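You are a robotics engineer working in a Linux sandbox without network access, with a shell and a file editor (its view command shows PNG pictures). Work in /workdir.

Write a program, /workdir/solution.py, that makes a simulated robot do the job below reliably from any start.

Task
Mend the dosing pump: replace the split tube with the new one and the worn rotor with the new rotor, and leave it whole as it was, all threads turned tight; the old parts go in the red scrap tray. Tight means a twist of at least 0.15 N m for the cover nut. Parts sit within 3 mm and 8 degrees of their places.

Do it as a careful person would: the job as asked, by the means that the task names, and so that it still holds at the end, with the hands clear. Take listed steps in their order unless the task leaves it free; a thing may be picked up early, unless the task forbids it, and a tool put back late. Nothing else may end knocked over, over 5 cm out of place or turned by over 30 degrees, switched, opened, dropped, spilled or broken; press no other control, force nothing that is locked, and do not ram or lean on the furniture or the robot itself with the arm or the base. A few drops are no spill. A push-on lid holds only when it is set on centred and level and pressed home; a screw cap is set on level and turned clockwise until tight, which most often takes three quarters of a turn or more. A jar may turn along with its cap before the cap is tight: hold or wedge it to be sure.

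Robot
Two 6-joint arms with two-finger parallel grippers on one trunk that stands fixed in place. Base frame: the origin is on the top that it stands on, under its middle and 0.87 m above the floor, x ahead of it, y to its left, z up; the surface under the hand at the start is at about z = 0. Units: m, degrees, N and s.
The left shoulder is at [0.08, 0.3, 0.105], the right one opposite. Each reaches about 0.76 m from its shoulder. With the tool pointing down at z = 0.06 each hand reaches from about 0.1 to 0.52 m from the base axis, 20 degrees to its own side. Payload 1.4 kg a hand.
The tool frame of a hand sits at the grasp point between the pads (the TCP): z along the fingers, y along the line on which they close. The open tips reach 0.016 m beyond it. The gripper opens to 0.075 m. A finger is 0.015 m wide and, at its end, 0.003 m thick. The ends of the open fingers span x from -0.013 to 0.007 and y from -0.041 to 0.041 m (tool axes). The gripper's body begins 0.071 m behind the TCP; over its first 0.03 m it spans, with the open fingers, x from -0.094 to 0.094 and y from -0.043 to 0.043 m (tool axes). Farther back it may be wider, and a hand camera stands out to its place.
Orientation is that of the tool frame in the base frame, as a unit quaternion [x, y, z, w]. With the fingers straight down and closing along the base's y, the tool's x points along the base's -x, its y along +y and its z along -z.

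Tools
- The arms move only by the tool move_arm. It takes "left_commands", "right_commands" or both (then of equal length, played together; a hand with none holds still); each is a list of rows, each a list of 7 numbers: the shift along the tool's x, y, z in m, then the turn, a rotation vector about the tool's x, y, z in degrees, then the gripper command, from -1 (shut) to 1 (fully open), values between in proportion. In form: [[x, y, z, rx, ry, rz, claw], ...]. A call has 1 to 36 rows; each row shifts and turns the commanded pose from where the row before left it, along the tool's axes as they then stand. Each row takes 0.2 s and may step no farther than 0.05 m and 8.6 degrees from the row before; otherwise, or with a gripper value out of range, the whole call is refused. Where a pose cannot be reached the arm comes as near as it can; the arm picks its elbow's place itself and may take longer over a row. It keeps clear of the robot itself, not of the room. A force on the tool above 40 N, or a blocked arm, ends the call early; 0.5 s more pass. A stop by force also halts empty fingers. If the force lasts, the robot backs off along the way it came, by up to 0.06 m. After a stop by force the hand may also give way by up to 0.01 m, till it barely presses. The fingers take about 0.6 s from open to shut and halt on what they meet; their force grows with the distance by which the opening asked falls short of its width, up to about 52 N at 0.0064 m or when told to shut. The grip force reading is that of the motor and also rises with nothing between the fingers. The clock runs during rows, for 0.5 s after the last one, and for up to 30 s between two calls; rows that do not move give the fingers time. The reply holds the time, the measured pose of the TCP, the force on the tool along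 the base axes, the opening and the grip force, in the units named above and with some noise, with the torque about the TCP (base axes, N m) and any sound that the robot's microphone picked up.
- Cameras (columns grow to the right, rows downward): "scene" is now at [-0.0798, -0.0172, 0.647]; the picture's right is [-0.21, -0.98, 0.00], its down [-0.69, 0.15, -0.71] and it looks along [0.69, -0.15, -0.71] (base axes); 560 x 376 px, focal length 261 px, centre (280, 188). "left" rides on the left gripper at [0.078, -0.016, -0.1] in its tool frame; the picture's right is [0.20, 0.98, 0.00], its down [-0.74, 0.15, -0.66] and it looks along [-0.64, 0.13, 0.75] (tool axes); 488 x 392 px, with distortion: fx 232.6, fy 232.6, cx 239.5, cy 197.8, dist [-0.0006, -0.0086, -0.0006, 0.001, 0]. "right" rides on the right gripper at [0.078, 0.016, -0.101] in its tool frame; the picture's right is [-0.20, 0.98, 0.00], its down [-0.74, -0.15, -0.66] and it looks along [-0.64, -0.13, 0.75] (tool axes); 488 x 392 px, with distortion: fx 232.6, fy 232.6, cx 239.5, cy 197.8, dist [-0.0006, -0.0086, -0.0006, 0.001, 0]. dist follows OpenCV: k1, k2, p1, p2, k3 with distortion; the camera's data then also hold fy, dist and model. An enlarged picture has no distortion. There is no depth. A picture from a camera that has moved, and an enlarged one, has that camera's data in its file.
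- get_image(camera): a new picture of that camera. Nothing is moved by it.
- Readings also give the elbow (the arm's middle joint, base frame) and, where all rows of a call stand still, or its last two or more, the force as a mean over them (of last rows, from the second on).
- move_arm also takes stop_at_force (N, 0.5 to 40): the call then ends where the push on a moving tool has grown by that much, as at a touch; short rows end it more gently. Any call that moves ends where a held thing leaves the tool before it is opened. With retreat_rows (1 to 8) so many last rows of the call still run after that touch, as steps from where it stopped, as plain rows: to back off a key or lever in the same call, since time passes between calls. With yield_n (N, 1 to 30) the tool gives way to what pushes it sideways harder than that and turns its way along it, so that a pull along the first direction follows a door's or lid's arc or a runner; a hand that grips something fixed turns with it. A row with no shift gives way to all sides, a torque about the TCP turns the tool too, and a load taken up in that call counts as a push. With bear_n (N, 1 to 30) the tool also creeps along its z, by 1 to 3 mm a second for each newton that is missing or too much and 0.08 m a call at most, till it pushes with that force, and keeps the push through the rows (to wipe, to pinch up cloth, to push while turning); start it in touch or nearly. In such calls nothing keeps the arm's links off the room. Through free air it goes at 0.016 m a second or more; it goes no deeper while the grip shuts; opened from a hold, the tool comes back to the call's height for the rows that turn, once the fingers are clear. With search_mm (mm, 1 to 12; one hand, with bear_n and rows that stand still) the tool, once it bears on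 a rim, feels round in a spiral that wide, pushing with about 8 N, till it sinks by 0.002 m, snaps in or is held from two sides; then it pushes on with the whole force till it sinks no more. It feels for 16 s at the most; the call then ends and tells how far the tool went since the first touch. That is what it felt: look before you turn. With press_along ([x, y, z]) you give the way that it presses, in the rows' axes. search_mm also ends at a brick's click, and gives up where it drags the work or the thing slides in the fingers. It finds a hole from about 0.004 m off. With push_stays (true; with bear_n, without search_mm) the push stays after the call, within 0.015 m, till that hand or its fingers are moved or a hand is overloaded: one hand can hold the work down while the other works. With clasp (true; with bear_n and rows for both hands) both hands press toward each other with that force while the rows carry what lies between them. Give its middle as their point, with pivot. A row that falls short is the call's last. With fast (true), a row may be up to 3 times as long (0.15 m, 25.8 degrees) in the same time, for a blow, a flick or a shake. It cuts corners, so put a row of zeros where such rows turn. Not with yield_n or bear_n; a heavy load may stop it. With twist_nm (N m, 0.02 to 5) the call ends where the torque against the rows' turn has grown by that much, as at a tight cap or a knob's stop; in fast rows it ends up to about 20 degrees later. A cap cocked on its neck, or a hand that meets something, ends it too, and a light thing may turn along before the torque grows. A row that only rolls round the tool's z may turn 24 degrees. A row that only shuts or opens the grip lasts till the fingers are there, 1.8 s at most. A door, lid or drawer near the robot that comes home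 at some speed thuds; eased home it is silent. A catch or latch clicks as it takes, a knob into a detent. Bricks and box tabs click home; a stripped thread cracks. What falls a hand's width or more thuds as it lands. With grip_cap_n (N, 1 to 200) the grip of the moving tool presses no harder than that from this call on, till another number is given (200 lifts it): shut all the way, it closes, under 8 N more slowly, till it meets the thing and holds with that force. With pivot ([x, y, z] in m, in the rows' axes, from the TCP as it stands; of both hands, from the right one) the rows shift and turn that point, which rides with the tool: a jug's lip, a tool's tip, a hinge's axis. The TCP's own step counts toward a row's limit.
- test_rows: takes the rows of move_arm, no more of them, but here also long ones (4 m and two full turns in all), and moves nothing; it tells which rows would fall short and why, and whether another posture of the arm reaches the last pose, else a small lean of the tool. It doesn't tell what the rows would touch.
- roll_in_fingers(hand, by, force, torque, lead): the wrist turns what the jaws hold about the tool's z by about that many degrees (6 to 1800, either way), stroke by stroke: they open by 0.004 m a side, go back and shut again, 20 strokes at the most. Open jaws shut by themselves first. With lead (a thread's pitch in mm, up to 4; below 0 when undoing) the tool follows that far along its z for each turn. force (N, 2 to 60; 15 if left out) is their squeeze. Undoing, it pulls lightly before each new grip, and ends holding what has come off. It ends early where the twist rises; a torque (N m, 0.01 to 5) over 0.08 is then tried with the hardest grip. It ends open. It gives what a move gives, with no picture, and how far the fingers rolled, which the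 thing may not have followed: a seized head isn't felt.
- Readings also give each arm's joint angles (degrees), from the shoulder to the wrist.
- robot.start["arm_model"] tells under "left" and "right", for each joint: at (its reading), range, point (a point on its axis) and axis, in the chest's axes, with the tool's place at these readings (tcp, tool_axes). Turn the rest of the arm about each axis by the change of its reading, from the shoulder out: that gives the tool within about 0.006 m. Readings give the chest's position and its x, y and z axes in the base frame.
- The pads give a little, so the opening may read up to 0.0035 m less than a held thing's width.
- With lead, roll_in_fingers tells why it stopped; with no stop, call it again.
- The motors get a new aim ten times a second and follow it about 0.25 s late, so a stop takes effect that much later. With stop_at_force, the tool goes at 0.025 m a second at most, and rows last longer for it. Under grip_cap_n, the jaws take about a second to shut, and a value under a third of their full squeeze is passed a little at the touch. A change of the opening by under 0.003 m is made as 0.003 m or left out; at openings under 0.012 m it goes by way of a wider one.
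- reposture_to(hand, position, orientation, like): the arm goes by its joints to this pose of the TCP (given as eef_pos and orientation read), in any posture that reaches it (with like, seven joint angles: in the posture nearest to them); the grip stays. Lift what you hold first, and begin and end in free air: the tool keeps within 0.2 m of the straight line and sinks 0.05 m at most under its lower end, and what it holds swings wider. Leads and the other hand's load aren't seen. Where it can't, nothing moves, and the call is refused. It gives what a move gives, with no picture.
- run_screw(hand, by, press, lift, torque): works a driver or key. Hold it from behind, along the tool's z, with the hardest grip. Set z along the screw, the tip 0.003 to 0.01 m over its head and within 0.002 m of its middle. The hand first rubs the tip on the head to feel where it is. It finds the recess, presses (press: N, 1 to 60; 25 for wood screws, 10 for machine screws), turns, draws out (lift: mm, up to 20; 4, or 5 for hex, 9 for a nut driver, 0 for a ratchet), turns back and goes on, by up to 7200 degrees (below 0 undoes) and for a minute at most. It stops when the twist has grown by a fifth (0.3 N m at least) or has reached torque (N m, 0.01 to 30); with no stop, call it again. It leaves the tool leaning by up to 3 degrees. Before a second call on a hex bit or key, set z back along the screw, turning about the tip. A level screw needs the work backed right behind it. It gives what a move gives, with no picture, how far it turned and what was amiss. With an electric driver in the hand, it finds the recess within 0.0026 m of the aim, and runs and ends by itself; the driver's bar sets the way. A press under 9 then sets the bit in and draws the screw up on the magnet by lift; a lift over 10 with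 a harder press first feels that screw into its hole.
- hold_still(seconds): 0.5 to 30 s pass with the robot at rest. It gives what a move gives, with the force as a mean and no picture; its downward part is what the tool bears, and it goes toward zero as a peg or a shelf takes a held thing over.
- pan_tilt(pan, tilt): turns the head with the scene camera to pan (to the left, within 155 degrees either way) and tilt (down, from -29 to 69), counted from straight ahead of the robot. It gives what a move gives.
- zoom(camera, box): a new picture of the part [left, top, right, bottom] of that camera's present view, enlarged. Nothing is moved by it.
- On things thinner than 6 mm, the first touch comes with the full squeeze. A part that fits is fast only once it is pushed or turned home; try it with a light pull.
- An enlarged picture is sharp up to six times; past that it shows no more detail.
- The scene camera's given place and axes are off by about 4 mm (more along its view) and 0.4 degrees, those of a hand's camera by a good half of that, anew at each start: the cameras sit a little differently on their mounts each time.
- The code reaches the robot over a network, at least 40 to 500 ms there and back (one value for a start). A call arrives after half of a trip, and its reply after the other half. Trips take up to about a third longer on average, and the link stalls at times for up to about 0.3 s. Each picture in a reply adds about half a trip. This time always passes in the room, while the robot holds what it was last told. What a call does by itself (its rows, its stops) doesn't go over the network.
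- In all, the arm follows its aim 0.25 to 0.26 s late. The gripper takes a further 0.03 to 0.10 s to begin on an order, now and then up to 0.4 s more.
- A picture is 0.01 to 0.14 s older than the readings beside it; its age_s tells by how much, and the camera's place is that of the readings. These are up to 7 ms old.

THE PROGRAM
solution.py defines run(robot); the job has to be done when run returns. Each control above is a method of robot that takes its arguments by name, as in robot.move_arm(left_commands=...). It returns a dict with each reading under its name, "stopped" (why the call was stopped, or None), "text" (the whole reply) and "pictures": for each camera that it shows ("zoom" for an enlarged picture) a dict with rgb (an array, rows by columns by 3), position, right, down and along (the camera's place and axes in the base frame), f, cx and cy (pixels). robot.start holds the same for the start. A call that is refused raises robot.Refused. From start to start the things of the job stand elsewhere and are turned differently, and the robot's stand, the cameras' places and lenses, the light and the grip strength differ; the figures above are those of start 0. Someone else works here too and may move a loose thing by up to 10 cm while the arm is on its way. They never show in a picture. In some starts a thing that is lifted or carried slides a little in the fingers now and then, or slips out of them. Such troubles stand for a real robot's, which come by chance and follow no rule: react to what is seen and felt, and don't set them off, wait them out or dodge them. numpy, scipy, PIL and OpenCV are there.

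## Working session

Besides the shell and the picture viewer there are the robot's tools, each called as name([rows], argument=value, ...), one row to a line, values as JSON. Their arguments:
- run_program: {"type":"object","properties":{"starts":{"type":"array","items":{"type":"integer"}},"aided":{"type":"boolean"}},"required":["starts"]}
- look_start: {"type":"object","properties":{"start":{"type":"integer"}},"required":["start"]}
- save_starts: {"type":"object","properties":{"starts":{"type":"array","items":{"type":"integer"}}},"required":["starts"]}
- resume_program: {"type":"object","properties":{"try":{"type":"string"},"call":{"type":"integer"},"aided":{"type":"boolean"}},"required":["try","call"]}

Start 0 reads:
time: 0.0
left_eef_pos: [0.3977, 0.2968, 0.1072]
left_orientation: [0.0, 1.0, -0.002, -0.011]
left_ft_force: [-0.3, 0.1, 0.6]
left_wrist_torque: [-0.01, -0.04, -0.04]
left_width: 0.0749
left_finger_force: 0.2
left_joint angles: [0.4, 25.8, 0.0, 77.2, 78.3, 89.8, 0.4]
left_elbow: [0.195, 0.299, 0.343]
right_eef_pos: [0.3978, -0.2974, 0.1208]
right_orientation: [-0.008, 1.0, 0.002, -0.016]
right_ft_force: [0.3, -0.5, -0.5]
right_wrist_torque: [0.01, -0.01, 0.0]
right_width: 0.0749
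right_finger_force: 0.0
right_joint angles: [0.4, 26.4, 0.0, 73.2, 82.2, 89.7, -0.5]
right_elbow: [0.1971, -0.299, 0.3419]
chest position: [-0.0001, 0.0001, 0.1049]
chest axes: [[1.0, 0.0, 0.0], [0.0, 1.0, 0.0], [0.0, 0.0, 1.0]]
head pan, tilt: [-12.1, 45.2]
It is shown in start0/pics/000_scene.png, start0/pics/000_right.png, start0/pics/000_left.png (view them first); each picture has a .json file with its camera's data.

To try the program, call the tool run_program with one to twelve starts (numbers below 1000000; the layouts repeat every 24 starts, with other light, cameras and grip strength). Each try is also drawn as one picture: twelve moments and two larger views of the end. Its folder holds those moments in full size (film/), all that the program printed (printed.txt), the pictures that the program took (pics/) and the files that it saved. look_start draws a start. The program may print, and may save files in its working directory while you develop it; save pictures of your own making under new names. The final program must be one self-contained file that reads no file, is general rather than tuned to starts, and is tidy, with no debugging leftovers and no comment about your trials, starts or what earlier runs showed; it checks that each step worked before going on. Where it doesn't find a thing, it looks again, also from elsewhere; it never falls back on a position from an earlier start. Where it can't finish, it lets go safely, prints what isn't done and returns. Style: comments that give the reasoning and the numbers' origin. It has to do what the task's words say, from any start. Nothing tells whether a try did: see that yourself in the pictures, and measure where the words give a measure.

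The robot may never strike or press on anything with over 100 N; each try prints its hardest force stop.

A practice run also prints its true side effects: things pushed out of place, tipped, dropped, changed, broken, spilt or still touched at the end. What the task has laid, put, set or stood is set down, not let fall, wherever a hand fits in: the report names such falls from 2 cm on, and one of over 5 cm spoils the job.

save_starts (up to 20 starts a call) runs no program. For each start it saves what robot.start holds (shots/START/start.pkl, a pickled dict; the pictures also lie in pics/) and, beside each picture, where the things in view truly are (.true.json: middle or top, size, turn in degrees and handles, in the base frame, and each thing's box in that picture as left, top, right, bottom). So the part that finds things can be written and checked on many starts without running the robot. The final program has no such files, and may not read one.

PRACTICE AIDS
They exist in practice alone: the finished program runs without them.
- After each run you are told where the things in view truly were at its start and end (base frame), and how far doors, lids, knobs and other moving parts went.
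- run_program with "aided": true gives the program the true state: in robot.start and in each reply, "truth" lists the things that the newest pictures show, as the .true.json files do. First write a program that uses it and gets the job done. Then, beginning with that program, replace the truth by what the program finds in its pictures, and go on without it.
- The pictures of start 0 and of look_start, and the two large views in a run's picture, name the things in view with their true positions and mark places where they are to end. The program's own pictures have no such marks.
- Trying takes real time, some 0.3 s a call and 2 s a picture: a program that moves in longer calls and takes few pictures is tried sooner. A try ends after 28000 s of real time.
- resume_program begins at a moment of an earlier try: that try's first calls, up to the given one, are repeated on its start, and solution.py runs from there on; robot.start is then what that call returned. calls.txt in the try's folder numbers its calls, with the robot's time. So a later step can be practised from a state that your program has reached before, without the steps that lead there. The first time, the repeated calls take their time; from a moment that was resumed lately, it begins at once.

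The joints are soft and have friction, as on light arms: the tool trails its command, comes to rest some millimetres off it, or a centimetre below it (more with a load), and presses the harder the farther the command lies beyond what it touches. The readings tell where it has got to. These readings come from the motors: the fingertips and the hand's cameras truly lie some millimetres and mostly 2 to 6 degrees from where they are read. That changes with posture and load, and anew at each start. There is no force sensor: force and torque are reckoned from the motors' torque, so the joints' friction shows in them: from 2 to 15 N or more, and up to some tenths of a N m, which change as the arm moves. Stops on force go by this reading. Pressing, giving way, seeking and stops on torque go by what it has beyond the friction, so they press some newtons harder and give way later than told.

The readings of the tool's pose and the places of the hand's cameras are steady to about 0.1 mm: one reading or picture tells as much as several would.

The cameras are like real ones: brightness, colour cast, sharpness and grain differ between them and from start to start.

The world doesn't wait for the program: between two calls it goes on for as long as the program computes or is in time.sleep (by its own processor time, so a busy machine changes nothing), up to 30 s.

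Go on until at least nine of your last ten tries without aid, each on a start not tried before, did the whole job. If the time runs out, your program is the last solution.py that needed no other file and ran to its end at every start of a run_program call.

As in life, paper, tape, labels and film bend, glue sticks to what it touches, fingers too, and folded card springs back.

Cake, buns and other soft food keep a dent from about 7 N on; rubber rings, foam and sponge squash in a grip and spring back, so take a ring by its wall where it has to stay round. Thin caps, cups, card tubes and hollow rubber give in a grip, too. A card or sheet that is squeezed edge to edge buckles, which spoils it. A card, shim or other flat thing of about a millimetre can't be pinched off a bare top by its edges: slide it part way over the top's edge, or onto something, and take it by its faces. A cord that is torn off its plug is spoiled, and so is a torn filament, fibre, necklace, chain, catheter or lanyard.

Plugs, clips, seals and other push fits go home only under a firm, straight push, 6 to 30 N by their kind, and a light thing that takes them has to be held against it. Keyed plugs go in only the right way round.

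```bash
cd /workdir; ls -laR . | head -50; cat start0/pics/*.json; nproc; free -g; python3 -c "import numpy, scipy, cv2, PIL; print(numpy.__version__, scipy.__version__, cv2.__version__, PIL.__version__)"; pip list 2>/dev/null
```

```text
.:
total 16
drwxr-xr-x  4 agent agent 4096 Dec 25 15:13 .
drwxr-xr-x 22 root  root  4096 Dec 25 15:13 ..
drwxr-xr-x  2 agent agent 4096 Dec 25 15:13 pics
drwxr-xr-x  3 agent agent 4096 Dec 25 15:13 start0

./pics:
total 8
drwxr-xr-x 2 agent agent 4096 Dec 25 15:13 .
drwxr-xr-x 4 agent agent 4096 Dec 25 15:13 ..

./start0:
total 12
drwxr-xr-x 3 agent agent 4096 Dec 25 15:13 .
drwxr-xr-x 4 agent agent 4096 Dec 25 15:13 ..
drwxr-xr-x 2 agent agent 4096 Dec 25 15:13 pics

./start0/pics:
total 852
drwxr-xr-x 2 agent agent   4096 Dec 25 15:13 .
drwxr-xr-x 3 agent agent   4096 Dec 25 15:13 ..
-rw-r--r-- 1 agent agent    274 Jan  1  1970 000_left.json
-rw-r--r-- 1 agent agent 243173 Jan  1  1970 000_left.png
-rw-r--r-- 1 agent agent    280 Jan  1  1970 000_right.json
-rw-r--r-- 1 agent agent 222891 Jan  1  1970 000_right.png
-rw-r--r-- 1 agent agent    200 Jan  1  1970 000_scene.json
-rw-r--r-- 1 agent agent 377123 Jan  1  1970 000_scene.png
{"position": [0.3216, 0.2797, 0.209], "right": [-0.2022, 0.9794, -0.0005], "down": [0.7524, 0.1556, 0.64], "along": [0.627, 0.1291, -0.7683], "f": 232.6, "cx": 239.5, "cy": 197.8, "fy": 232.6, "dist": [-0.0006, -0.0086, -0.0006, 0.001, 0], "model": "radial", "age_s": 0.018}{"position": [0.3225, -0.2827, 0.2238], "right": [0.1884, 0.9821, -0.0022], "down": [0.7601, -0.1443, 0.6337], "along": [0.6219, -0.1211, -0.7737], "f": 232.6, "cx": 239.5, "cy": 197.8, "fy": 232.6, "dist": [-0.0006, -0.0086, -0.0006, 0.001, 0], "model": "radial", "age_s": 0.025}{"position": [-0.0798, -0.0172, 0.647], "right": [-0.2102,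 -0.9777, 0.0], "down": [-0.6932, 0.1491, -0.7051], "along": [0.6894, -0.1482, -0.7091], "f": 260.8, "cx": 280.0, "cy": 188.0, "age_s": 0.036}2
               total        used        free      shared  buff/cache   available
Mem:               3           0           3           0           0           3
Swap:              0           0           0
2.3.5 1.16.1 4.12.0 12.3.0
```

View /workdir/start0/pics/000_scene.png

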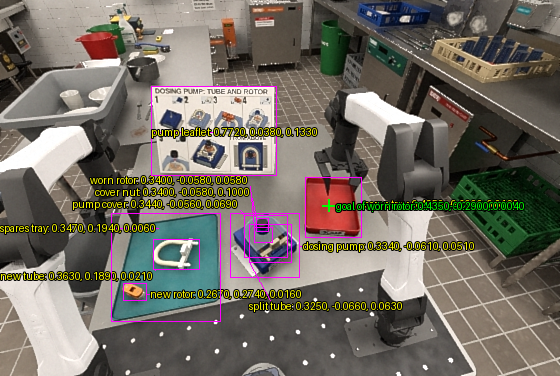

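View /workdir/start0/pics/000_right.png

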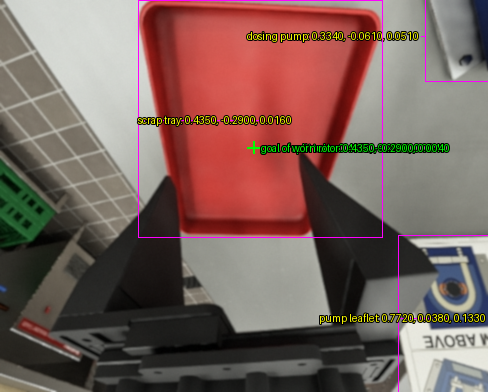

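View /workdir/start0/pics/000_left.png

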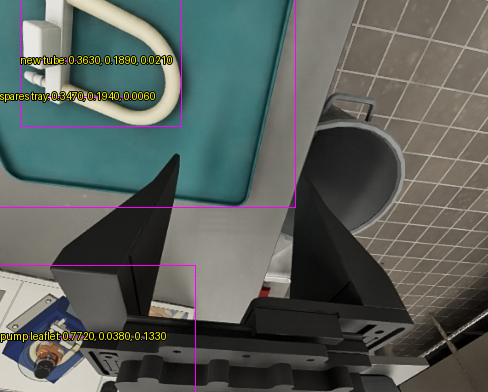

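save_starts(starts=[0,1,2,3,4,5,6,7,8,9,10,11])

```text
shots/0: start.pkl, pics/000_scene.true.json, pics/000_right.true.json, pics/000_left.true.json
shots/1: start.pkl, pics/000_scene.true.json, pics/000_right.true.json, pics/000_left.true.json
shots/2: start.pkl, pics/000_scene.true.json, pics/000_right.true.json, pics/000_left.true.json
shots/3: start.pkl, pics/000_scene.true.json, pics/000_right.true.json, pics/000_left.true.json
shots/4: start.pkl, pics/000_scene.true.json, pics/000_right.true.json, pics/000_left.true.json
shots/5: start.pkl, pics/000_scene.true.json, pics/000_right.true.json, pics/000_left.true.json
shots/6: start.pkl, pics/000_scene.true.json, pics/000_right.true.json, pics/000_left.true.json
shots/7: start.pkl, pics/000_scene.true.json, pics/000_right.true.json, pics/000_left.true.json
shots/8: start.pkl, pics/000_scene.true.json, pics/000_right.true.json, pics/000_left.true.json
shots/9: start.pkl, pics/000_scene.true.json, pics/000_right.true.json, pics/000_left.true.json
shots/10: start.pkl, pics/000_scene.true.json, pics/000_right.true.json, pics/000_left.true.json
shots/11: start.pkl, pics/000_scene.true.json, pics/000_right.true.json, pics/000_left.true.json
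```

```bash
cd /workdir; cat > solution.py <<'EOF'
import numpy as np
def run(robot):
    print({k:(v if k not in('pictures',) else list(v)) for k,v in robot.start.items()})
    for box in ([145,80,285,180],[225,205,305,285],[115,225,215,305],[150,95,215,140],[210,95,280,140],[150,130,215,178],[210,130,280,178]):
        r=robot.zoom(camera='scene',box=box)
        print(r['text'])
        print({k:(v if k!='rgb' else v.shape) for k,v in r['pictures']['zoom'].items()})
EOF
```

```text
(no output)
```

run_program(starts=[0], aided=true)

```text
start 0: the program ran to its end; ended at 1 s after 7 calls; force stops 0; side effects: none; picture: runs/002_start0/film.png
truly, at the start (base frame, m): dosing pump middle [0.334, -0.061, 0.051], turned -63.0 degrees; new tube middle [0.363, 0.189, 0.021], turned -17.0 degrees; new rotor middle [0.267, 0.274, 0.016], turned -123.0 degrees; pump cover middle [0.344, -0.056, 0.069], turned -63.0 degrees; cover nut middle [0.34, -0.058, 0.1], turned -63.0 degrees; split tube middle [0.325, -0.066, 0.063], turned -63.0 degrees; worn rotor middle [0.34, -0.058, 0.058], turned -63.0 degrees; red scrap tray top [0.435, -0.29, 0.004], turned -107.0 degrees; scrap tray middle [0.435, -0.29, 0.016], turned -107.0 degrees; spares tray middle [0.347, 0.194, 0.006], turned -91.0 degrees; pump leaflet middle [0.772, 0.038, 0.133], turned -103.0 degrees
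truly, at the end (base frame, m): dosing pump middle [0.334, -0.061, 0.051], turned -63.0 degrees; new tube middle [0.363, 0.189, 0.021], turned -17.0 degrees; new rotor middle [0.267, 0.274, 0.016], turned -123.0 degrees; pump cover middle [0.344, -0.056, 0.069], turned -63.0 degrees; cover nut middle [0.34, -0.058, 0.1], turned -63.0 degrees; split tube middle [0.325, -0.066, 0.063], turned -63.0 degrees; worn rotor middle [0.34, -0.058, 0.058], turned -63.0 degrees; red scrap tray top [0.435, -0.29, 0.004], turned -107.0 degrees; scrap tray middle [0.435, -0.29, 0.016], turned -107.0 degrees; spares tray middle [0.347, 0.194, 0.006], turned -91.0 degrees; pump leaflet middle [0.772, 0.038, 0.133], turned -103.0 degrees
axis': [[0.0, 0.0, 1.0], [-0.0066, 1.0, 0.0], [0.0, 0.0, 0.0], [-0.0066, 1.0, 0.0], [-0.0066, 1.0, 0.0], [-0.9995, -0.0065, 0.0306], [-0.0307, 0.0044, -0.9995]], 'slides': [False, False, False, False, False, False, False], 'tcp': [0.3976, -0.2974, 0.016], 'tool_axes': [[-0.9994, -0.0155, 0.0306], [-0.0154, 0.9999, 0.0049], [-0.0307, 0.0044, -0.9995]]}}}
3.76 times; it has an f, cx and cy of its own
{'position': array([-0.0798, -0.0172,  0.647 ]), 'right': array([-0.2102, -0.9777,  0.    ]), 'down': array([-0.6932,  0.1491, -0.7051]), 'along': array([ 0.6894, -0.1482, -0.7091]), 'f': 980.6, 'cx': 524.4, 'cy': 406.1, 'age_s': 0.039, 'rgb': (376, 560, 3)}
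4.70 times; it has an f, cx and cy of its own
{'position': array([-0.0798, -0.0172,  0.647 ]), 'right': array([-0.2102, -0.9777,  0.    ]), 'down': array([-0.6932,  0.1491, -0.7051]), 'along': array([ 0.6894, -0.1482, -0.7091]), 'f': 1225.8, 'cx': 350.5, 'cy': -79.9, 'age_s': 0.033, 'rgb': (376, 560, 3)}
4.70 times; it has an f, cx and cy of its own
{'position': array([-0.0798, -0.0172,  0.647 ]), 'right': array([-0.2102, -0.9777,  0.    ]), 'down': array([-0.6932,  0.1491, -0.7051]), 'along': array([ 0.6894, -0.1482, -0.7091]), 'f': 1225.8, 'cx': 820.5, 'cy': -173.9, 'age_s': 0.026, 'rgb': (376, 560, 3)}
8.36 times; it has an f, cx and cy of its own
{'position': array([-0.0798, -0.0172,  0.647 ]), 'right': array([-0.2102, -0.9777,  0.    ]), 'down': array([-0.6932,  0.1491, -0.7051]), 'along': array([ 0.6894, -0.1482, -0.7091]), 'f': 2179.1, 'cx': 1094.7, 'cy': 777.1, 'age_s': 0.033, 'rgb': (376, 560, 3)}
8.00 times; it has an f, cx and cy of its own
{'position': array([-0.0798, -0.0172,  0.647 ]), 'right': array([-0.2102, -0.9777,  0.    ]), 'down': array([-0.6932,  0.1491, -0.7051]), 'along': array([ 0.6894, -0.1482, -0.7091]), 'f': 2086.4, 'cx': 560.0, 'cy': 752.0, 'age_s': 0.027, 'rgb': (376, 560, 3)}
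7.83 times; it has an f, cx and cy of its own
{'position': array([-0.0798, -0.0172,  0.647 ]), 'right': array([-0.2102, -0.9777,  0.    ]), 'down': array([-0.6932,  0.1491, -0.7051]), 'along': array([ 0.6894, -0.1482, -0.7091]), 'f': 2042.9, 'cx': 1043.8, 'cy': 454.3, 'age_s': 0.043, 'rgb': (376, 560, 3)}
7.83 times; it has an f, cx and cy of its own
{'position': array([-0.0798, -0.0172,  0.647 ]), 'right': array([-0.2102, -0.9777,  0.    ]), 'down': array([-0.6932,  0.1491, -0.7051]), 'along': array([ 0.6894, -0.1482, -0.7091]), 'f': 2042.9, 'cx': 554.2, 'cy': 454.3, 'age_s': 0.023, 'rgb': (376, 560, 3)}
```

```bash
cd /workdir; ls -R runs/002_start0; cat runs/002_start0/printed.txt | head -c 7000; echo; cat shots/0/pics/000_scene.true.json
```

```text
runs/002_start0:
calls.txt
film
film.png
pics
printed.txt
solution.py

runs/002_start0/film:
00_0s.png
01_0s.png
02_0s.png
03_0s.png
04_0s.png
05_0s.png
06_1s.png
07_1s.png
08_1s.png
09_1s.png
10_1s.png
11_1s.png

runs/002_start0/pics:
000_left.json
000_left.png
000_right.json
000_right.png
000_scene.json
000_scene.png
001_zoom.json
001_zoom.png
002_zoom.json
002_zoom.png
003_zoom.json
003_zoom.png
004_zoom.json
004_zoom.png
005_zoom.json
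005_zoom.png
006_zoom.json
006_zoom.png
007_zoom.json
007_zoom.png
{'stopped': None, 'text': 'time: 0.0\nleft_eef_pos: [0.3977, 0.2968, 0.1072]\nleft_orientation: [0.0, 1.0, -0.002, -0.011]\nleft_ft_force: [-0.3, 0.1, 0.6]\nleft_wrist_torque: [-0.01, -0.04, -0.04]\nleft_width: 0.0749\nleft_finger_force: 0.2\nleft_joint angles: [0.4, 25.8, 0.0, 77.2, 78.3, 89.8, 0.4]\nleft_elbow: [0.195, 0.299, 0.343]\nright_eef_pos: [0.3978, -0.2974, 0.1208]\nright_orientation: [-0.008, 1.0, 0.002, -0.016]\nright_ft_force: [0.3, -0.5, -0.5]\nright_wrist_torque: [0.01, -0.01, 0.0]\nright_width: 0.0749\nright_finger_force: 0.0\nright_joint angles: [0.4, 26.4, 0.0, 73.2, 82.2, 89.7, -0.5]\nright_elbow: [0.1971, -0.299, 0.3419]\nchest position: [-0.0001, 0.0001, 0.1049]\nchest axes: [[1.0, 0.0, 0.0], [0.0, 1.0, 0.0], [0.0, 0.0, 1.0]]\nhead pan, tilt: [-12.1, 45.2]', 'time': 0.0, 'left_eef_pos': [0.3977, 0.2968, 0.1072], 'left_orientation': [0.0, 1.0, -0.002, -0.011], 'left_ft_force': [-0.3, 0.1, 0.6], 'left_wrist_torque': [-0.01, -0.04, -0.04], 'left_width': 0.0749, 'left_finger_force': 0.2, 'left_joint angles': [0.4, 25.8, 0.0, 77.2, 78.3, 89.8, 0.4], 'left_elbow': [0.195, 0.299, 0.343], 'right_eef_pos': [0.3978, -0.2974, 0.1208], 'right_orientation': [-0.008, 1.0, 0.002, -0.016], 'right_ft_force': [0.3, -0.5, -0.5], 'right_wrist_torque': [0.01, -0.01, 0.0], 'right_width': 0.0749, 'right_finger_force': 0.0, 'right_joint angles': [0.4, 26.4, 0.0, 73.2, 82.2, 89.7, -0.5], 'right_elbow': [0.1971, -0.299, 0.3419], 'chest position': [-0.0001, 0.0001, 0.1049], 'chest axes': [[1.0, 0.0, 0.0], [0.0, 1.0, 0.0], [0.0, 0.0, 1.0]], 'head pan, tilt': [-12.1, 45.2], 'truth': [{'name': 'dosing pump', 'centre': [0.334, -0.061, 0.051], 'size': [0.164, 0.14, 0.102], 'yaw': -63.0, 'tilt': 0, 'foot_top_z': [0.0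, 0.102]}, {'name': 'new tube', 'centre': [0.363, 0.189, 0.021], 'size': [0.088, 0.115, 0.038], 'yaw': -17.0, 'tilt': 0, 'foot_top_z': [0.002, 0.04]}, {'name': 'new rotor', 'centre': [0.267, 0.274, 0.016], 'size': [0.052, 0.02, 0.024], 'yaw': -123.0, 'tilt': 0, 'foot_top_z': [0.004, 0.028]}, {'name': 'pump cover', 'centre': [0.344, -0.056, 0.069], 'size': [0.102, 0.093, 0.045], 'yaw': -63.0, 'tilt': 0, 'foot_top_z': [0.046, 0.091]}, {'name': 'cover nut', 'centre': [0.34, -0.058, 0.1], 'size': [0.03, 0.029, 0.018], 'yaw': -63.0, 'tilt': 0, 'foot_top_z': [0.091, 0.109]}, {'name': 'split tube', 'centre': [0.325, -0.066, 0.063], 'size': [0.088, 0.115, 0.038], 'yaw': -63.0, 'tilt': 0, 'foot_top_z': [0.044, 0.082]}, {'name': 'worn rotor', 'centre': [0.34, -0.058, 0.058], 'size': [0.052, 0.02, 0.024], 'yaw': -63.0, 'tilt': 0, 'foot_top_z': [0.046, 0.07]}, {'name': 'red scrap tray', 'top': [0.435, -0.29, 0.004], 'size': [0.154, 0.214], 'yaw': -107.0}, {'name': 'scrap tray', 'centre': [0.435, -0.29, 0.016], 'size': [0.16, 0.22, 0.032], 'yaw': -107.0, 'tilt': 0, 'foot_top_z': [0.0, 0.032]}, {'name': 'spares tray', 'centre': [0.347, 0.194, 0.006], 'size': [0.25, 0.28, 0.011], 'yaw': -91.0, 'tilt': 0, 'foot_top_z': [0.0, 0.011]}, {'name': 'pump leaflet', 'centre': [0.772, 0.038, 0.133], 'size': [0.42, 0.193, 0.265], 'yaw': -103.0, 'tilt': 0, 'foot_top_z': [0.0, 0.265]}], 'pictures': ['scene', 'right', 'left'], 'arm_model': {'left': {'at': [0.39, 25.75, 0.0, 77.17, 78.33, 89.79, 0.4], 'range': [[-148.0, 173.0], [-88.0, 118.0], [0.0, 0.0], [2.0, 175.0], [-88.0, 88.0], [2.0, 178.0], [-118.0, 118.0]], 'point': [[0.06, 0.3, -0.0409], [0.08, 0.2998, 0.0], [0.08, 0.2998, 0.0], [0.1947, 0.2991, 0.2378], [0.4469, 0.2973, 0.2415], [0.4848, 0.2971, 0.1666], [0.4445, 0.2973, 0.1322]], 'axis': [[0.0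, 0.0, -1.0], [0.0068, 1.0, 0.0], [0.0, 0.0, 0.0], [0.0068, 1.0, 0.0], [0.0068, 1.0, 0.0], [0.9997, -0.0068, -0.0219], [0.0219, 0.0035, 0.9998]], 'slides': [False, False, False, False, False, False, False], 'tcp': [0.3977, 0.2968, 0.0022], 'tool_axes': [[-0.9998, -0.0002, 0.0219], [-0.0002, 1.0, -0.0035], [-0.0219, -0.0035, -0.9998]]}, 'right': {'at': [0.38, 26.4, 0.0, 73.2, 82.15, 89.74, -0.52], 'range': [[-148.0, 173.0], [-88.0, 118.0], [0.0, 0.0], [2.0, 175.0], [-88.0, 88.0], [2.0, 178.0], [-118.0, 118.0]], 'point': [[0.06, -0.3, -0.0409], [0.08, -0.2998, 0.0], [0.08, -0.2998, 0.0], [0.1974, -0.2991, 0.2365], [0.4489, -0.2974, 0.2548], [0.4862, -0.2972, 0.1796], [0.4456, -0.2973, 0.1456]], 'axis': [[0.0, 0.0, 1.0], [-0.0066, 1.0, 0.0], [0.0, 0.0, 0.0], [-0.0066, 1.0, 0.0], [-0.0066, 1.0, 0.0], [-0.9995, -0.0065, 0.0306], [-0.0307, 0.0044, -0.9995]], 'slides': [False, False, False, False, False, False, False], 'tcp': [0.3976, -0.2974, 0.016], 'tool_axes': [[-0.9994, -0.0155, 0.0306], [-0.0154, 0.9999, 0.0049], [-0.0307, 0.0044, -0.9995]]}}}
3.76 times; it has an f, cx and cy of its own
{'position': array([-0.0798, -0.0172,  0.647 ]), 'right': array([-0.2102, -0.9777,  0.    ]), 'down': array([-0.6932,  0.1491, -0.7051]), 'along': array([ 0.6894, -0.1482, -0.7091]), 'f': 980.6, 'cx': 524.4, 'cy': 406.1, 'age_s': 0.039, 'rgb': (376, 560, 3)}
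4.70 times; it has an f, cx and cy of its own
{'position': array([-0.0798, -0.0172,  0.647 ]), 'right': array([-0.2102, -0.9777,  0.    ]), 'down': array([-0.6932,  0.1491, -0.7051]), 'along': array([ 0.6894, -0.1482, -0.7091]), 'f': 1225.8, 'cx': 350.5, 'cy': -79.9, 'age_s': 0.033, 'rgb': (376, 560, 3)}
4.70 times; it has an f, cx and cy of its own
{'position': array([-0.0798, -0.0172,  0.647 ]), 'right': array([-0.2102, -0.9777,  0.    ]), 'down': array([-0.6932,  0.1491, -0.7051]), 'along': array([ 0.6894, -0.1482, -0.7091]), 'f': 1225.8, 'cx': 820.5, 'cy': -173.9, 'age_s': 0.026, 'rgb': (376, 560, 3)}
8.36 times; it has an f, cx and cy of its own
{'position': array([-0.0798, -0.0172,  0.647 ]), 'right': array([-0.2102, -0.9777,  0.    ]), 'down': array([-0.6932,  0.1491, -0.7051]), 'along': array([ 0.6894, -0.1482, -0.7091]), 'f': 2179.1, 'cx': 1094.7, 'cy': 777.1, 'age_s': 0.033, 'rgb': (376, 560, 3)}
8.00 times; it has an f, cx and cy of its own
{'position': array([-0.0798, -0.0172,  0.647 ]), 'right': array([-0.2102, -0.9777,  0.    ]), 'down': array([-0.6932,  0.1491, -0.7051]), 'along': array([ 0.6894, -0.1482, -0.7091]), 'f': 2086.4, 'cx': 560.0, 'cy': 752.0, 'age_s': 0.027, 'rgb': (376, 560, 3)}
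7.83 times; it has an f, cx and cy of its own
{'position': array([-0.0798, -0.0172,  0.647 ]), 'right': array([-0.2102, -0.9777,  0.    ]), 'down': array([-0.6932,  0.1491, -0.7051]), 'along': array([ 0.6894, -0.1482, -0.7091]), 'f': 2042.9, 'cx': 1043.8, 'cy': 454.3, 'age_s': 0.043, 'rgb': (376, 560, 3)}
7.83 times; it has an f, cx and cy of its own
{'position': array([-0.0798, -0.0172,  0.647 ]), 'right': array([-0.2102, -0.9777,  0.    ]), 'down': array([-0.6932,  0.1491, -0.7051]), 'along': array([ 0.6894, -0.1482, -0.7091]), 'f': 2042.9, 'cx': 554.2, 'cy': 454.3, 'age_s': 0.023, 'rgb': (376, 560, 3)}

{"time_s": 0.0, "things": [{"name": "dosing pump", "centre": [0.334, -0.061, 0.051], "size": [0.164, 0.14, 0.102], "yaw": -63.0, "tilt": 0, "foot_top_z": [0.0, 0.102], "box": [230, 213, 299, 277]}, {"name": "new tube", "centre": [0.363, 0.189, 0.021], "size": [0.088, 0.115, 0.038], "yaw": -17.0, "tilt": 0, "foot_top_z": [0.002, 0.04], "box": [153, 239, 199, 269]}, {"name": "new rotor", "centre": [0.267, 0.274, 0.016], "size": [0.052, 0.02, 0.024], "yaw": -123.0, "tilt": 0, "foot_top_z": [0.004, 0.028], "box": [123, 283, 146, 300]}, {"name": "pump cover", "centre": [0.344, -0.056, 0.069], "size": [0.102, 0.093, 0.045], "yaw": -63.0, "tilt": 0, "foot_top_z": [0.046, 0.091], "box": [244, 215, 287, 257]}, {"name": "cover nut", "centre": [0.34, -0.058, 0.1], "size": [0.03, 0.029, 0.018], "yaw": -63.0, "tilt": 0, "foot_top_z": [0.091, 0.109], "box": [256, 218, 268, 231]}, {"name": "split tube", "centre": [0.325, -0.066, 0.063], "size": [0.088, 0.115, 0.038], "yaw": -63.0, "tilt": 0, "foot_top_z": [0.044, 0.082], "box": [249, 224, 291, 262]}, {"name": "worn rotor", "centre": [0.34, -0.058, 0.058], "size": [0.052, 0.02, 0.024], "yaw": -63.0, "tilt": 0, "foot_top_z": [0.046, 0.07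], "box": [254, 227, 272, 242]}, {"name": "red scrap tray", "top": [0.435, -0.29, 0.004], "size": [0.154, 0.214], "yaw": -107.0}, {"name": "scrap tray", "centre": [0.435, -0.29, 0.016], "size": [0.16, 0.22, 0.032], "yaw": -107.0, "tilt": 0, "foot_top_z": [0.0, 0.032], "box": [305, 177, 361, 237]}, {"name": "spares tray", "centre": [0.347, 0.194, 0.006], "size": [0.25, 0.28, 0.011], "yaw": -91.0, "tilt": 0, "foot_top_z": [0.0, 0.011], "box": [111, 213, 220, 321]}, {"name": "pump leaflet", "centre": [0.772, 0.038, 0.133], "size": [0.42, 0.193, 0.265], "yaw": -103.0, "tilt": 0, "foot_top_z": [0.0, 0.265], "box": [151, 86, 276, 175]}]}
```

```bash
cd /workdir; mkdir -p tools tmp; cat > tools/mont.py <<'EOF'
#!/usr/bin/env python3
"""mont.py out.png ncols scale files... : montage"""
import sys, cv2, numpy as np, os
out, nc, sc = sys.argv[1], int(sys.argv[2]), float(sys.argv[3])
ims=[]
for f in sys.argv[4:]:
    im=cv2.imread(f)
    im=cv2.resize(im,None,fx=sc,fy=sc,interpolation=cv2.INTER_AREA if sc<1 else cv2.INTER_CUBIC)
    cv2.putText(im,'/'.join(f.split('/')[-3::2])[-28:],(3,12),0,0.4,(0,255,255),1)
    ims.append(im)
h=max(i.shape[0] for i in ims); w=max(i.shape[1] for i in ims)
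nr=(len(ims)+nc-1)//nc
M=np.zeros((nr*h,nc*w,3),np.uint8)
for k,i in enumerate(ims):
    r,c=divmod(k,nc); M[r*h:r*h+i.shape[0],c*w:c*w+i.shape[1]]=i
cv2.imwrite(out,M)
EOF
chmod +x tools/mont.py; P=runs/002_start0/pics; tools/mont.py tmp/m.png 2 1.2 $P/004_zoom.png $P/005_zoom.png $P/006_zoom.png $P/007_zoom.png;  tools/mont.py tmp/m2.png 2 1.2 $P/001_zoom.png $P/002_zoom.png $P/003_zoom.png
```

```text
(no output)
```

View /workdir/tmp/m.png

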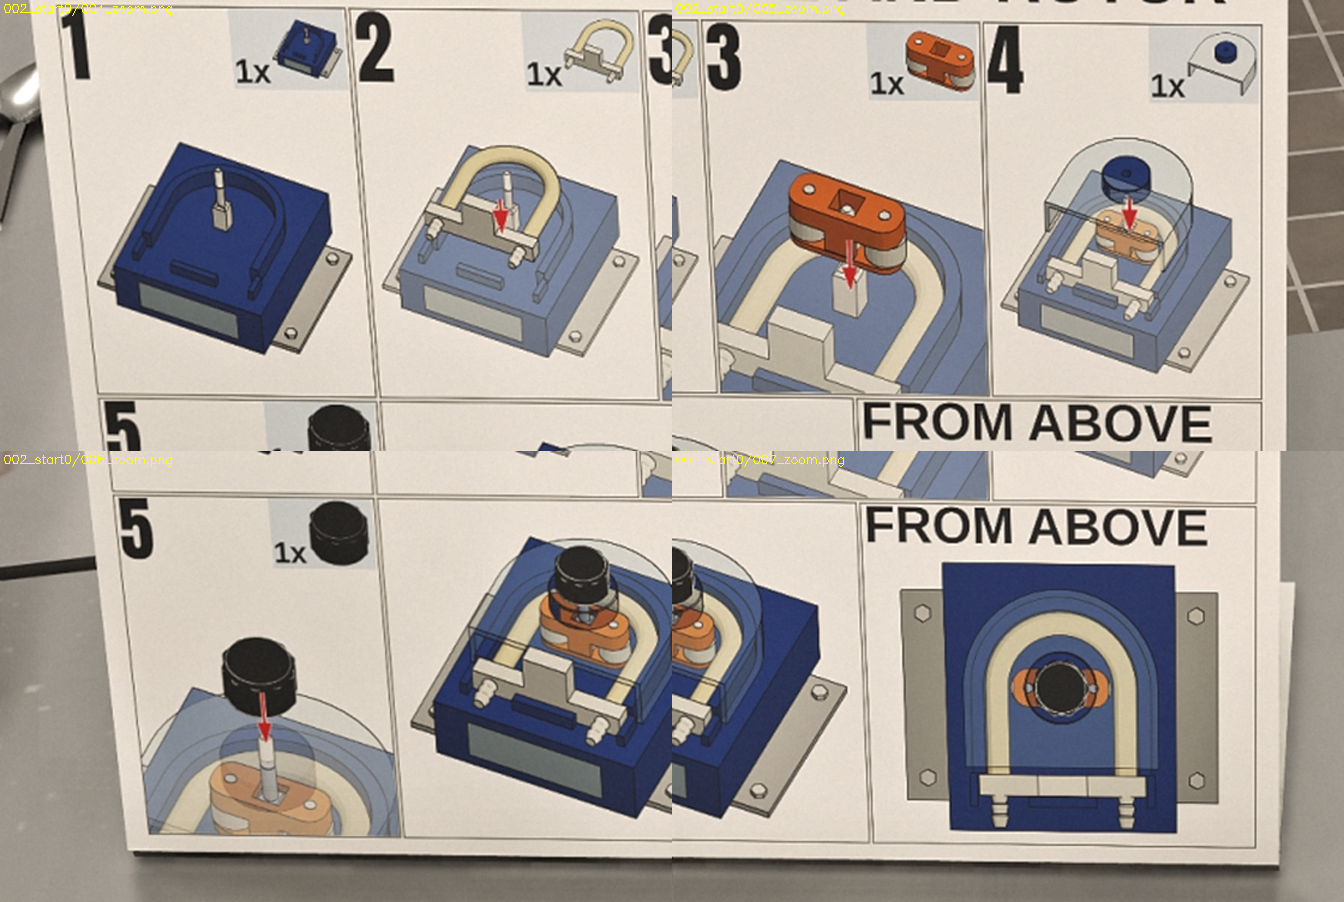

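View /workdir/tmp/m2.png

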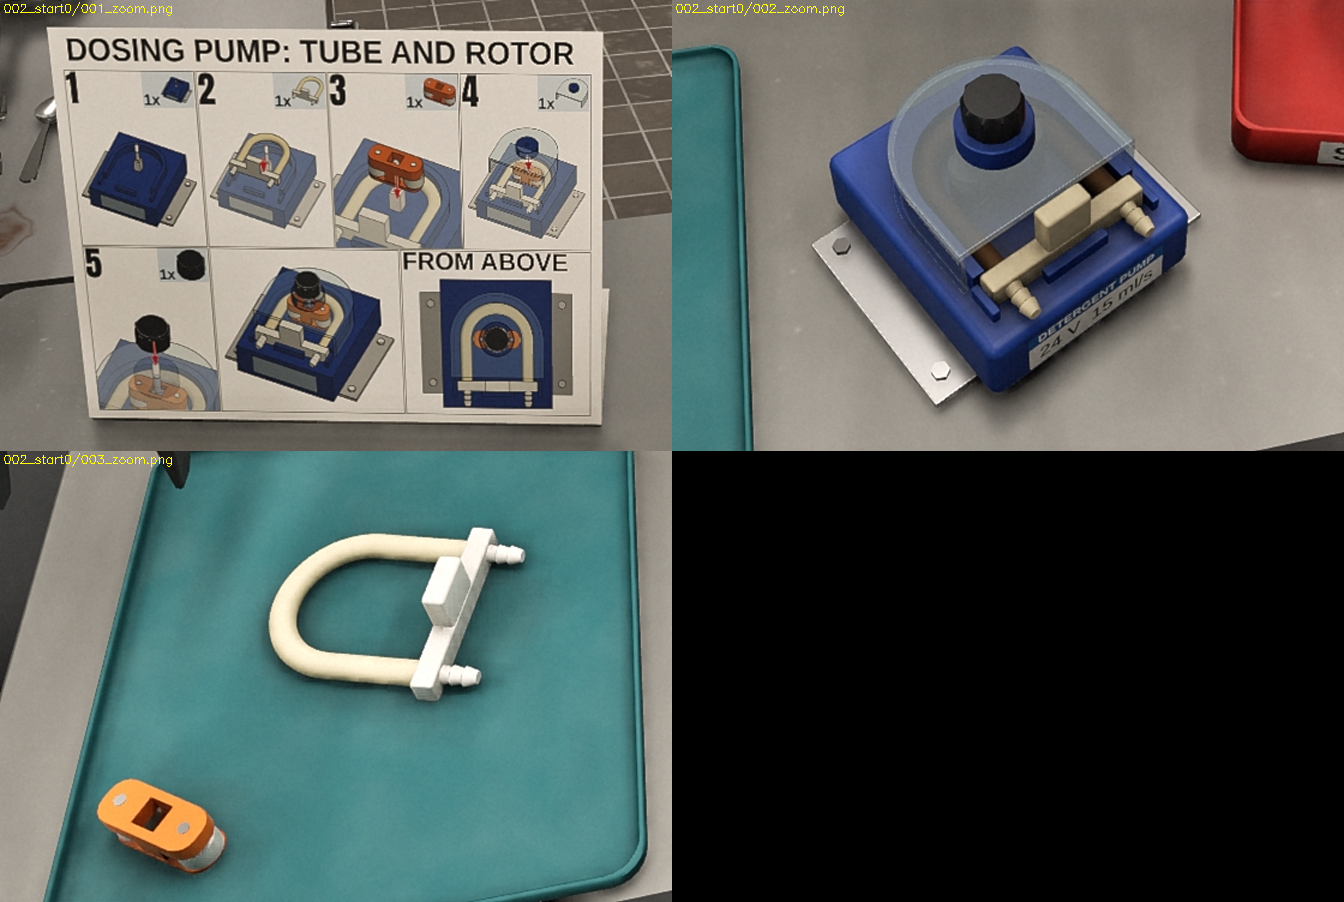

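```bash
cd /workdir; tools/mont.py tmp/m.png 3 0.85 $(for i in 1 2 3 4 5 6 7 8 9 10 11 0; do echo shots/$i/pics/000_scene.png; done); python3 - <<'EOF'
import json,pickle
for i in range(12):
    T={t['name']:t for t in json.load(open(f'shots/{i}/pics/000_scene.true.json'))['things']}
    s=pickle.load(open(f'shots/{i}/start.pkl','rb'))
    print(i,' '.join(f"{n.split()[-1][:5]}:{T[n]['centre'][0]:.2f},{T[n]['centre'][1]:.2f},{T[n]['centre'][2]:.3f}/{T[n]['yaw']:.0f}" for n in ['dosing pump','new tube','new rotor','worn rotor','scrap tray','spares tray','pump leaflet'] if n in T))
    print('    ',[ (t['name'],t['size']) for t in T.values() if t['name'] in('dosing pump','new tube','new rotor','cover nut','pump cover','scrap tray','spares tray')] if i<4 else '', s['pictures']['scene']['position'], s['pictures']['scene']['f'], s['head pan, tilt'], [n for n in T if n not in ('dosing pump','new tube','new rotor','worn rotor','scrap tray','spares tray','pump leaflet','pump cover','cover nut','split tube','red scrap tray')])
EOF
```

```text
0 pump:0.33,-0.06,0.051/-63 tube:0.36,0.19,0.021/-17 rotor:0.27,0.27,0.016/-123 rotor:0.34,-0.06,0.058/-63 tray:0.43,-0.29,0.016/-107 tray:0.35,0.19,0.006/-91 leafl:0.77,0.04,0.133/-103
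     [('dosing pump', [0.164, 0.14, 0.102]), ('new tube', [0.088, 0.115, 0.038]), ('new rotor', [0.052, 0.02, 0.024]), ('pump cover', [0.102, 0.093, 0.045]), ('cover nut', [0.03, 0.029, 0.018]), ('scrap tray', [0.16, 0.22, 0.032]), ('spares tray', [0.25, 0.28, 0.011])] [-0.0798 -0.0172  0.647 ] 260.8 [-12.1, 45.2] []
1 pump:0.36,-0.02,0.051/-105 tube:0.39,0.21,0.021/144 rotor:0.27,0.26,0.016/-53 rotor:0.37,-0.02,0.058/-105 tray:0.40,-0.26,0.016/-88 tray:0.38,0.25,0.006/-97 leafl:0.75,0.07,0.133/-108
     [('dosing pump', [0.164, 0.14, 0.102]), ('new tube', [0.088, 0.115, 0.038]), ('new rotor', [0.052, 0.02, 0.024]), ('pump cover', [0.102, 0.093, 0.045]), ('cover nut', [0.03, 0.029, 0.018]), ('scrap tray', [0.16, 0.22, 0.032]), ('spares tray', [0.25, 0.28, 0.011])] [-0.0887 -0.004   0.6319] 249.2 [-3.2, 56.3] []
2 pump:0.31,-0.07,0.051/-60 tube:0.30,0.18,0.021/11 rotor:0.39,0.17,0.016/39 rotor:0.32,-0.07,0.058/-60 tray:0.47,-0.30,0.016/-83 tray:0.33,0.21,0.006/-94 leafl:0.78,-0.10,0.133/-78
     [('dosing pump', [0.164, 0.14, 0.102]), ('new tube', [0.088, 0.115, 0.038]), ('new rotor', [0.052, 0.02, 0.024]), ('pump cover', [0.102, 0.093, 0.045]), ('cover nut', [0.03, 0.029, 0.018]), ('scrap tray', [0.16, 0.22, 0.032]), ('spares tray', [0.25, 0.28, 0.011])] [-0.0841  0.      0.6375] 242.9 [0.0, 52.0] []
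3 pump:0.36,-0.06,0.051/-93 tube:0.39,0.17,0.021/32 rotor:0.42,0.29,0.016/155 rotor:0.37,-0.06,0.058/-93 tray:0.44,-0.29,0.016/-88 tray:0.35,0.20,0.006/-98 leafl:0.70,0.02,0.133/-95
     [('dosing pump', [0.164, 0.14, 0.102]), ('new tube', [0.088, 0.115, 0.038]), ('new rotor', [0.052, 0.02, 0.024]), ('pump cover', [0.102, 0.093, 0.045]), ('cover nut', [0.03, 0.029, 0.018]), ('scrap tray', [0.16, 0.22, 0.032]), ('spares tray', [0.25, 0.28, 0.011])] [-0.0846 -0.0027  0.6369] 267.1 [-2.1, 52.4] []
4 pump:0.28,-0.03,0.051/-119 tube:0.38,0.24,0.021/33 rotor:0.28,0.34,0.016/8 rotor:0.28,-0.03,0.058/-119 tray:0.39,-0.26,0.016/-79 tray:0.31,0.24,0.006/-81 leafl:0.76,-0.06,0.133/-72
      [-0.0893  0.0008  0.6312] 285.1 [0.7, 56.9] []
5 pump:0.22,-0.01,0.051/-112 tube:0.43,0.31,0.021/-176 rotor:0.27,0.20,0.016/-55 rotor:0.23,-0.01,0.058/-112 tray:0.49,-0.15,0.016/-67 tray:0.34,0.25,0.006/-90 leafl:0.75,0.10,0.133/-94
      [-0.0948  0.0163  0.6274] 221.2 [14.1, 60.1] []
6 pump:0.31,-0.06,0.051/-87 tube:0.33,0.26,0.021/-89 rotor:0.33,0.17,0.016/-143 rotor:0.32,-0.06,0.058/-87 tray:0.46,-0.28,0.016/-102 tray:0.30,0.19,0.006/-89 leafl:0.72,0.03,0.133/-89
      [-0.0857 -0.0039  0.6356] 266.6 [-3.0, 53.5] []
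7 pump:0.22,-0.07,0.051/-55 tube:0.40,0.26,0.021/65 rotor:0.29,0.17,0.016/-136 rotor:0.23,-0.06,0.058/-55 tray:0.41,-0.28,0.016/-94 tray:0.37,0.21,0.006/-91 leafl:0.67,-0.14,0.133/-89
      [-0.0881 -0.0187  0.6355] 220.9 [-14.6, 53.6] []
8 pump:0.28,-0.05,0.051/-79 tube:0.42,0.20,0.021/-135 rotor:0.29,0.25,0.016/-109 rotor:0.28,-0.05,0.058/-79 tray:0.43,-0.30,0.016/-91 tray:0.36,0.22,0.006/-91 leafl:0.70,0.03,0.133/-96
      [-0.091  -0.0079  0.6298] 214.8 [-6.5, 58.1] []
9 pump:0.22,0.00,0.051/-106 tube:0.36,0.23,0.021/-13 rotor:0.25,0.26,0.016/68 rotor:0.23,0.00,0.058/-106 tray:0.35,-0.26,0.016/-96 tray:0.37,0.26,0.006/-93 leafl:0.75,0.04,0.133/-69
      [-0.0922  0.0105  0.6289] 218.1 [8.8, 58.8] []
10 pump:0.39,-0.03,0.051/-70 tube:0.35,0.22,0.021/57 rotor:0.48,0.20,0.016/110 rotor:0.40,-0.02,0.058/-70 tray:0.34,-0.26,0.016/-79 tray:0.38,0.23,0.006/-84 leafl:0.72,0.07,0.133/-101
      [-0.0822 -0.0231  0.6453] 212.9 [-16.5, 46.3] []
11 pump:0.28,-0.08,0.051/-86 tube:0.47,0.17,0.021/-163 rotor:0.39,0.30,0.016/-13 rotor:0.28,-0.07,0.058/-86 tray:0.35,-0.32,0.016/-96 tray:0.38,0.20,0.006/-89 leafl:0.71,0.04,0.133/-102
      [-0.0854 -0.0102  0.6368] 263.6 [-7.8, 52.6] []
```

View /workdir/tmp/m.png

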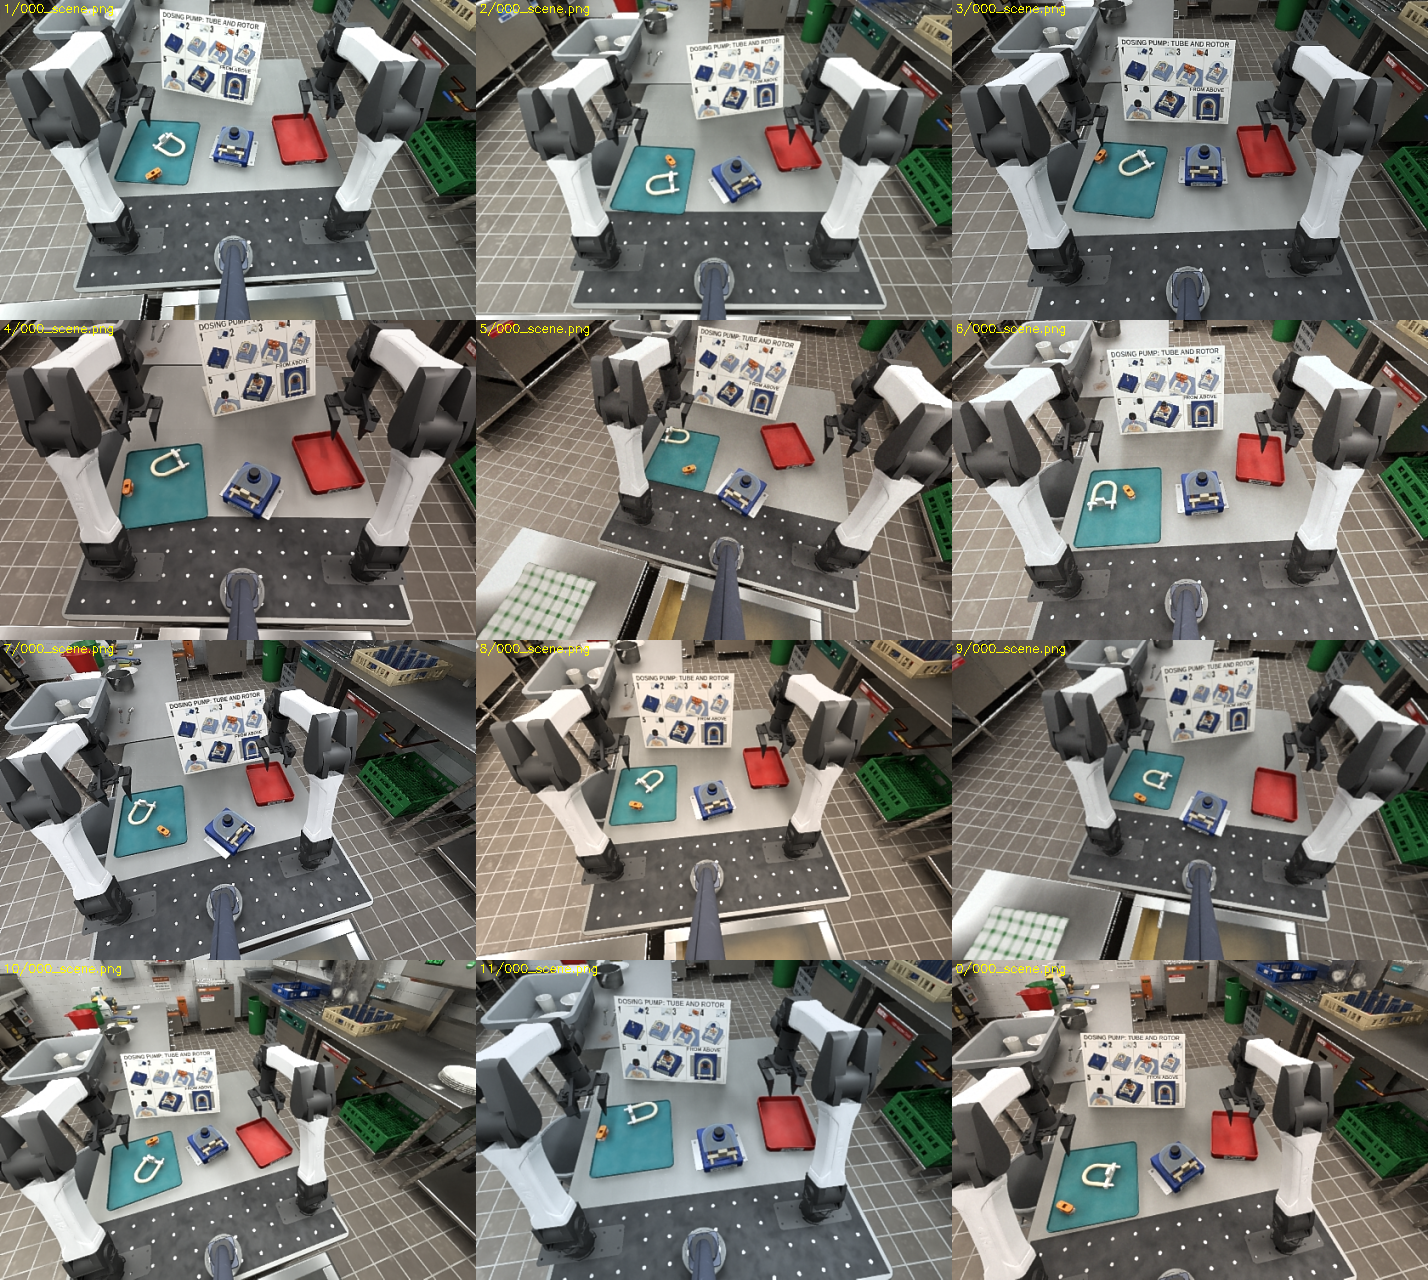

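```bash
cd /workdir; mkdir -p src exp; cat > exp/base.py <<'EOF'
import numpy as np, pickle, time, os
from scipy.spatial.transform import Rotation as Rot
np.set_printoptions(precision=4, suppress=True, linewidth=200)
def pose(R=np.eye(3), p=(0,0,0)):
    T=np.eye(4); T[:3,:3]=R; T[:3,3]=p; return T
def inv(T):
    return pose(T[:3,:3].T, -T[:3,:3].T@T[:3,3])
def rz(d): return Rot.from_euler('z',d,degrees=True).as_matrix()
def ry(d): return Rot.from_euler('y',d,degrees=True).as_matrix()
def rx(d): return Rot.from_euler('x',d,degrees=True).as_matrix()
DOWN=np.diag([-1.,1,-1])
def down(p,yaw): return pose(rz(yaw)@DOWN,p)
def read(r,h): return pose(Rot.from_quat(r[h+'_orientation']).as_matrix(), r[h+'_eef_pos'])
def rows_between(A,B,grip,step=0.03,deg=7.0,n=None):
    rv=Rot.from_matrix(A[:3,:3].T@B[:3,:3]).as_rotvec()
    d=B[:3,3]-A[:3,3]
    n=n or max(1,int(np.ceil(np.linalg.norm(d)/step)),int(np.ceil(np.degrees(np.linalg.norm(rv))/deg)))
    rows=[]
    for k in range(n):
        R=A[:3,:3]@Rot.from_rotvec(rv*k/n).as_matrix()
        rows.append([*map(float,R.T@d/n),*map(float,np.degrees(rv/n)),float(grip)])
    return rows
def diff(A,B):
    return np.r_[(B[:3,3]-A[:3,3])*1000, np.degrees(Rot.from_matrix(B[:3,:3]@A[:3,:3].T).as_rotvec())].round(2)
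class Log:
    def __init__(s,robot):
        s.robot=robot; s.start=robot.start; s.Refused=robot.Refused; s.items=[('start',{},s.strip(robot.start))]; s.last=robot.start
    def strip(s,r):
        r=dict(r)
        if 'pictures' in r: r['pictures']={k:{a:b for a,b in v.items() if a!='rgb'} for k,v in r['pictures'].items()}
        return r
    def __getattr__(s,n):
        f=getattr(s.robot,n)
        def g(**kw):
            r=f(**kw); s.items.append((n,kw,s.strip(r)))
            if 'left_eef_pos' in r: s.last=r
            return r
        return g
    def save(s): pickle.dump(s.items,open('log.pkl','wb'))
def truth(r): return {t['name']:t for t in r['truth']}
EOF
cat > exp/e1.py <<'EOF'
def run(robot):
    R=Log(robot)
    try: main(R)
    finally: R.save()
def main(R):
    h='right'
    T0=read(R.start,h)
    for i in range(2):
        r=R.move_arm(right_commands=[[0,0,0,0,0,0,1]]*2,left_commands=[[0,0,0,0,0,0,1]]*2)
        print('zero',diff(T0,read(r,h)),diff(read(R.start,'left'),read(r,'left')),list(r.get('pictures',{})))
    print(r['text']); print(list(r))
    nut=np.array(truth(R.start)['cover nut']['centre'])
    C=T0
    B=down(nut+[0,0,0.05],27)
    r=R.move_arm(right_commands=rows_between(C,B,1)); C=B
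    print('go',diff(C,read(r,h)),r['right_joint angles'],r['right_ft_force'],r['stopped'])
    print(r['text'])
    r=R.hold_still(seconds=1); print('hold',diff(C,read(r,h)),r['right_ft_force'])
    R.get_image(camera='right')
    ref=C.copy()
    for ax in range(3):
        for sgn,n in ((1,6),(-1,12),(1,6)):
            for k in range(n):
                B=C.copy(); B[ax,3]+=sgn*0.002
                r=R.move_arm(right_commands=rows_between(C,B,1)); C=B
                print(ax,diff(ref,C)[:3],diff(ref,read(r,h)),r['right_joint angles'],r['right_ft_force'],r['time'])
    r=R.get_image(camera='right'); print(list(r),r['text'])
EOF
cat exp/base.py exp/e1.py > solution.py
```

```text
(no output)
```

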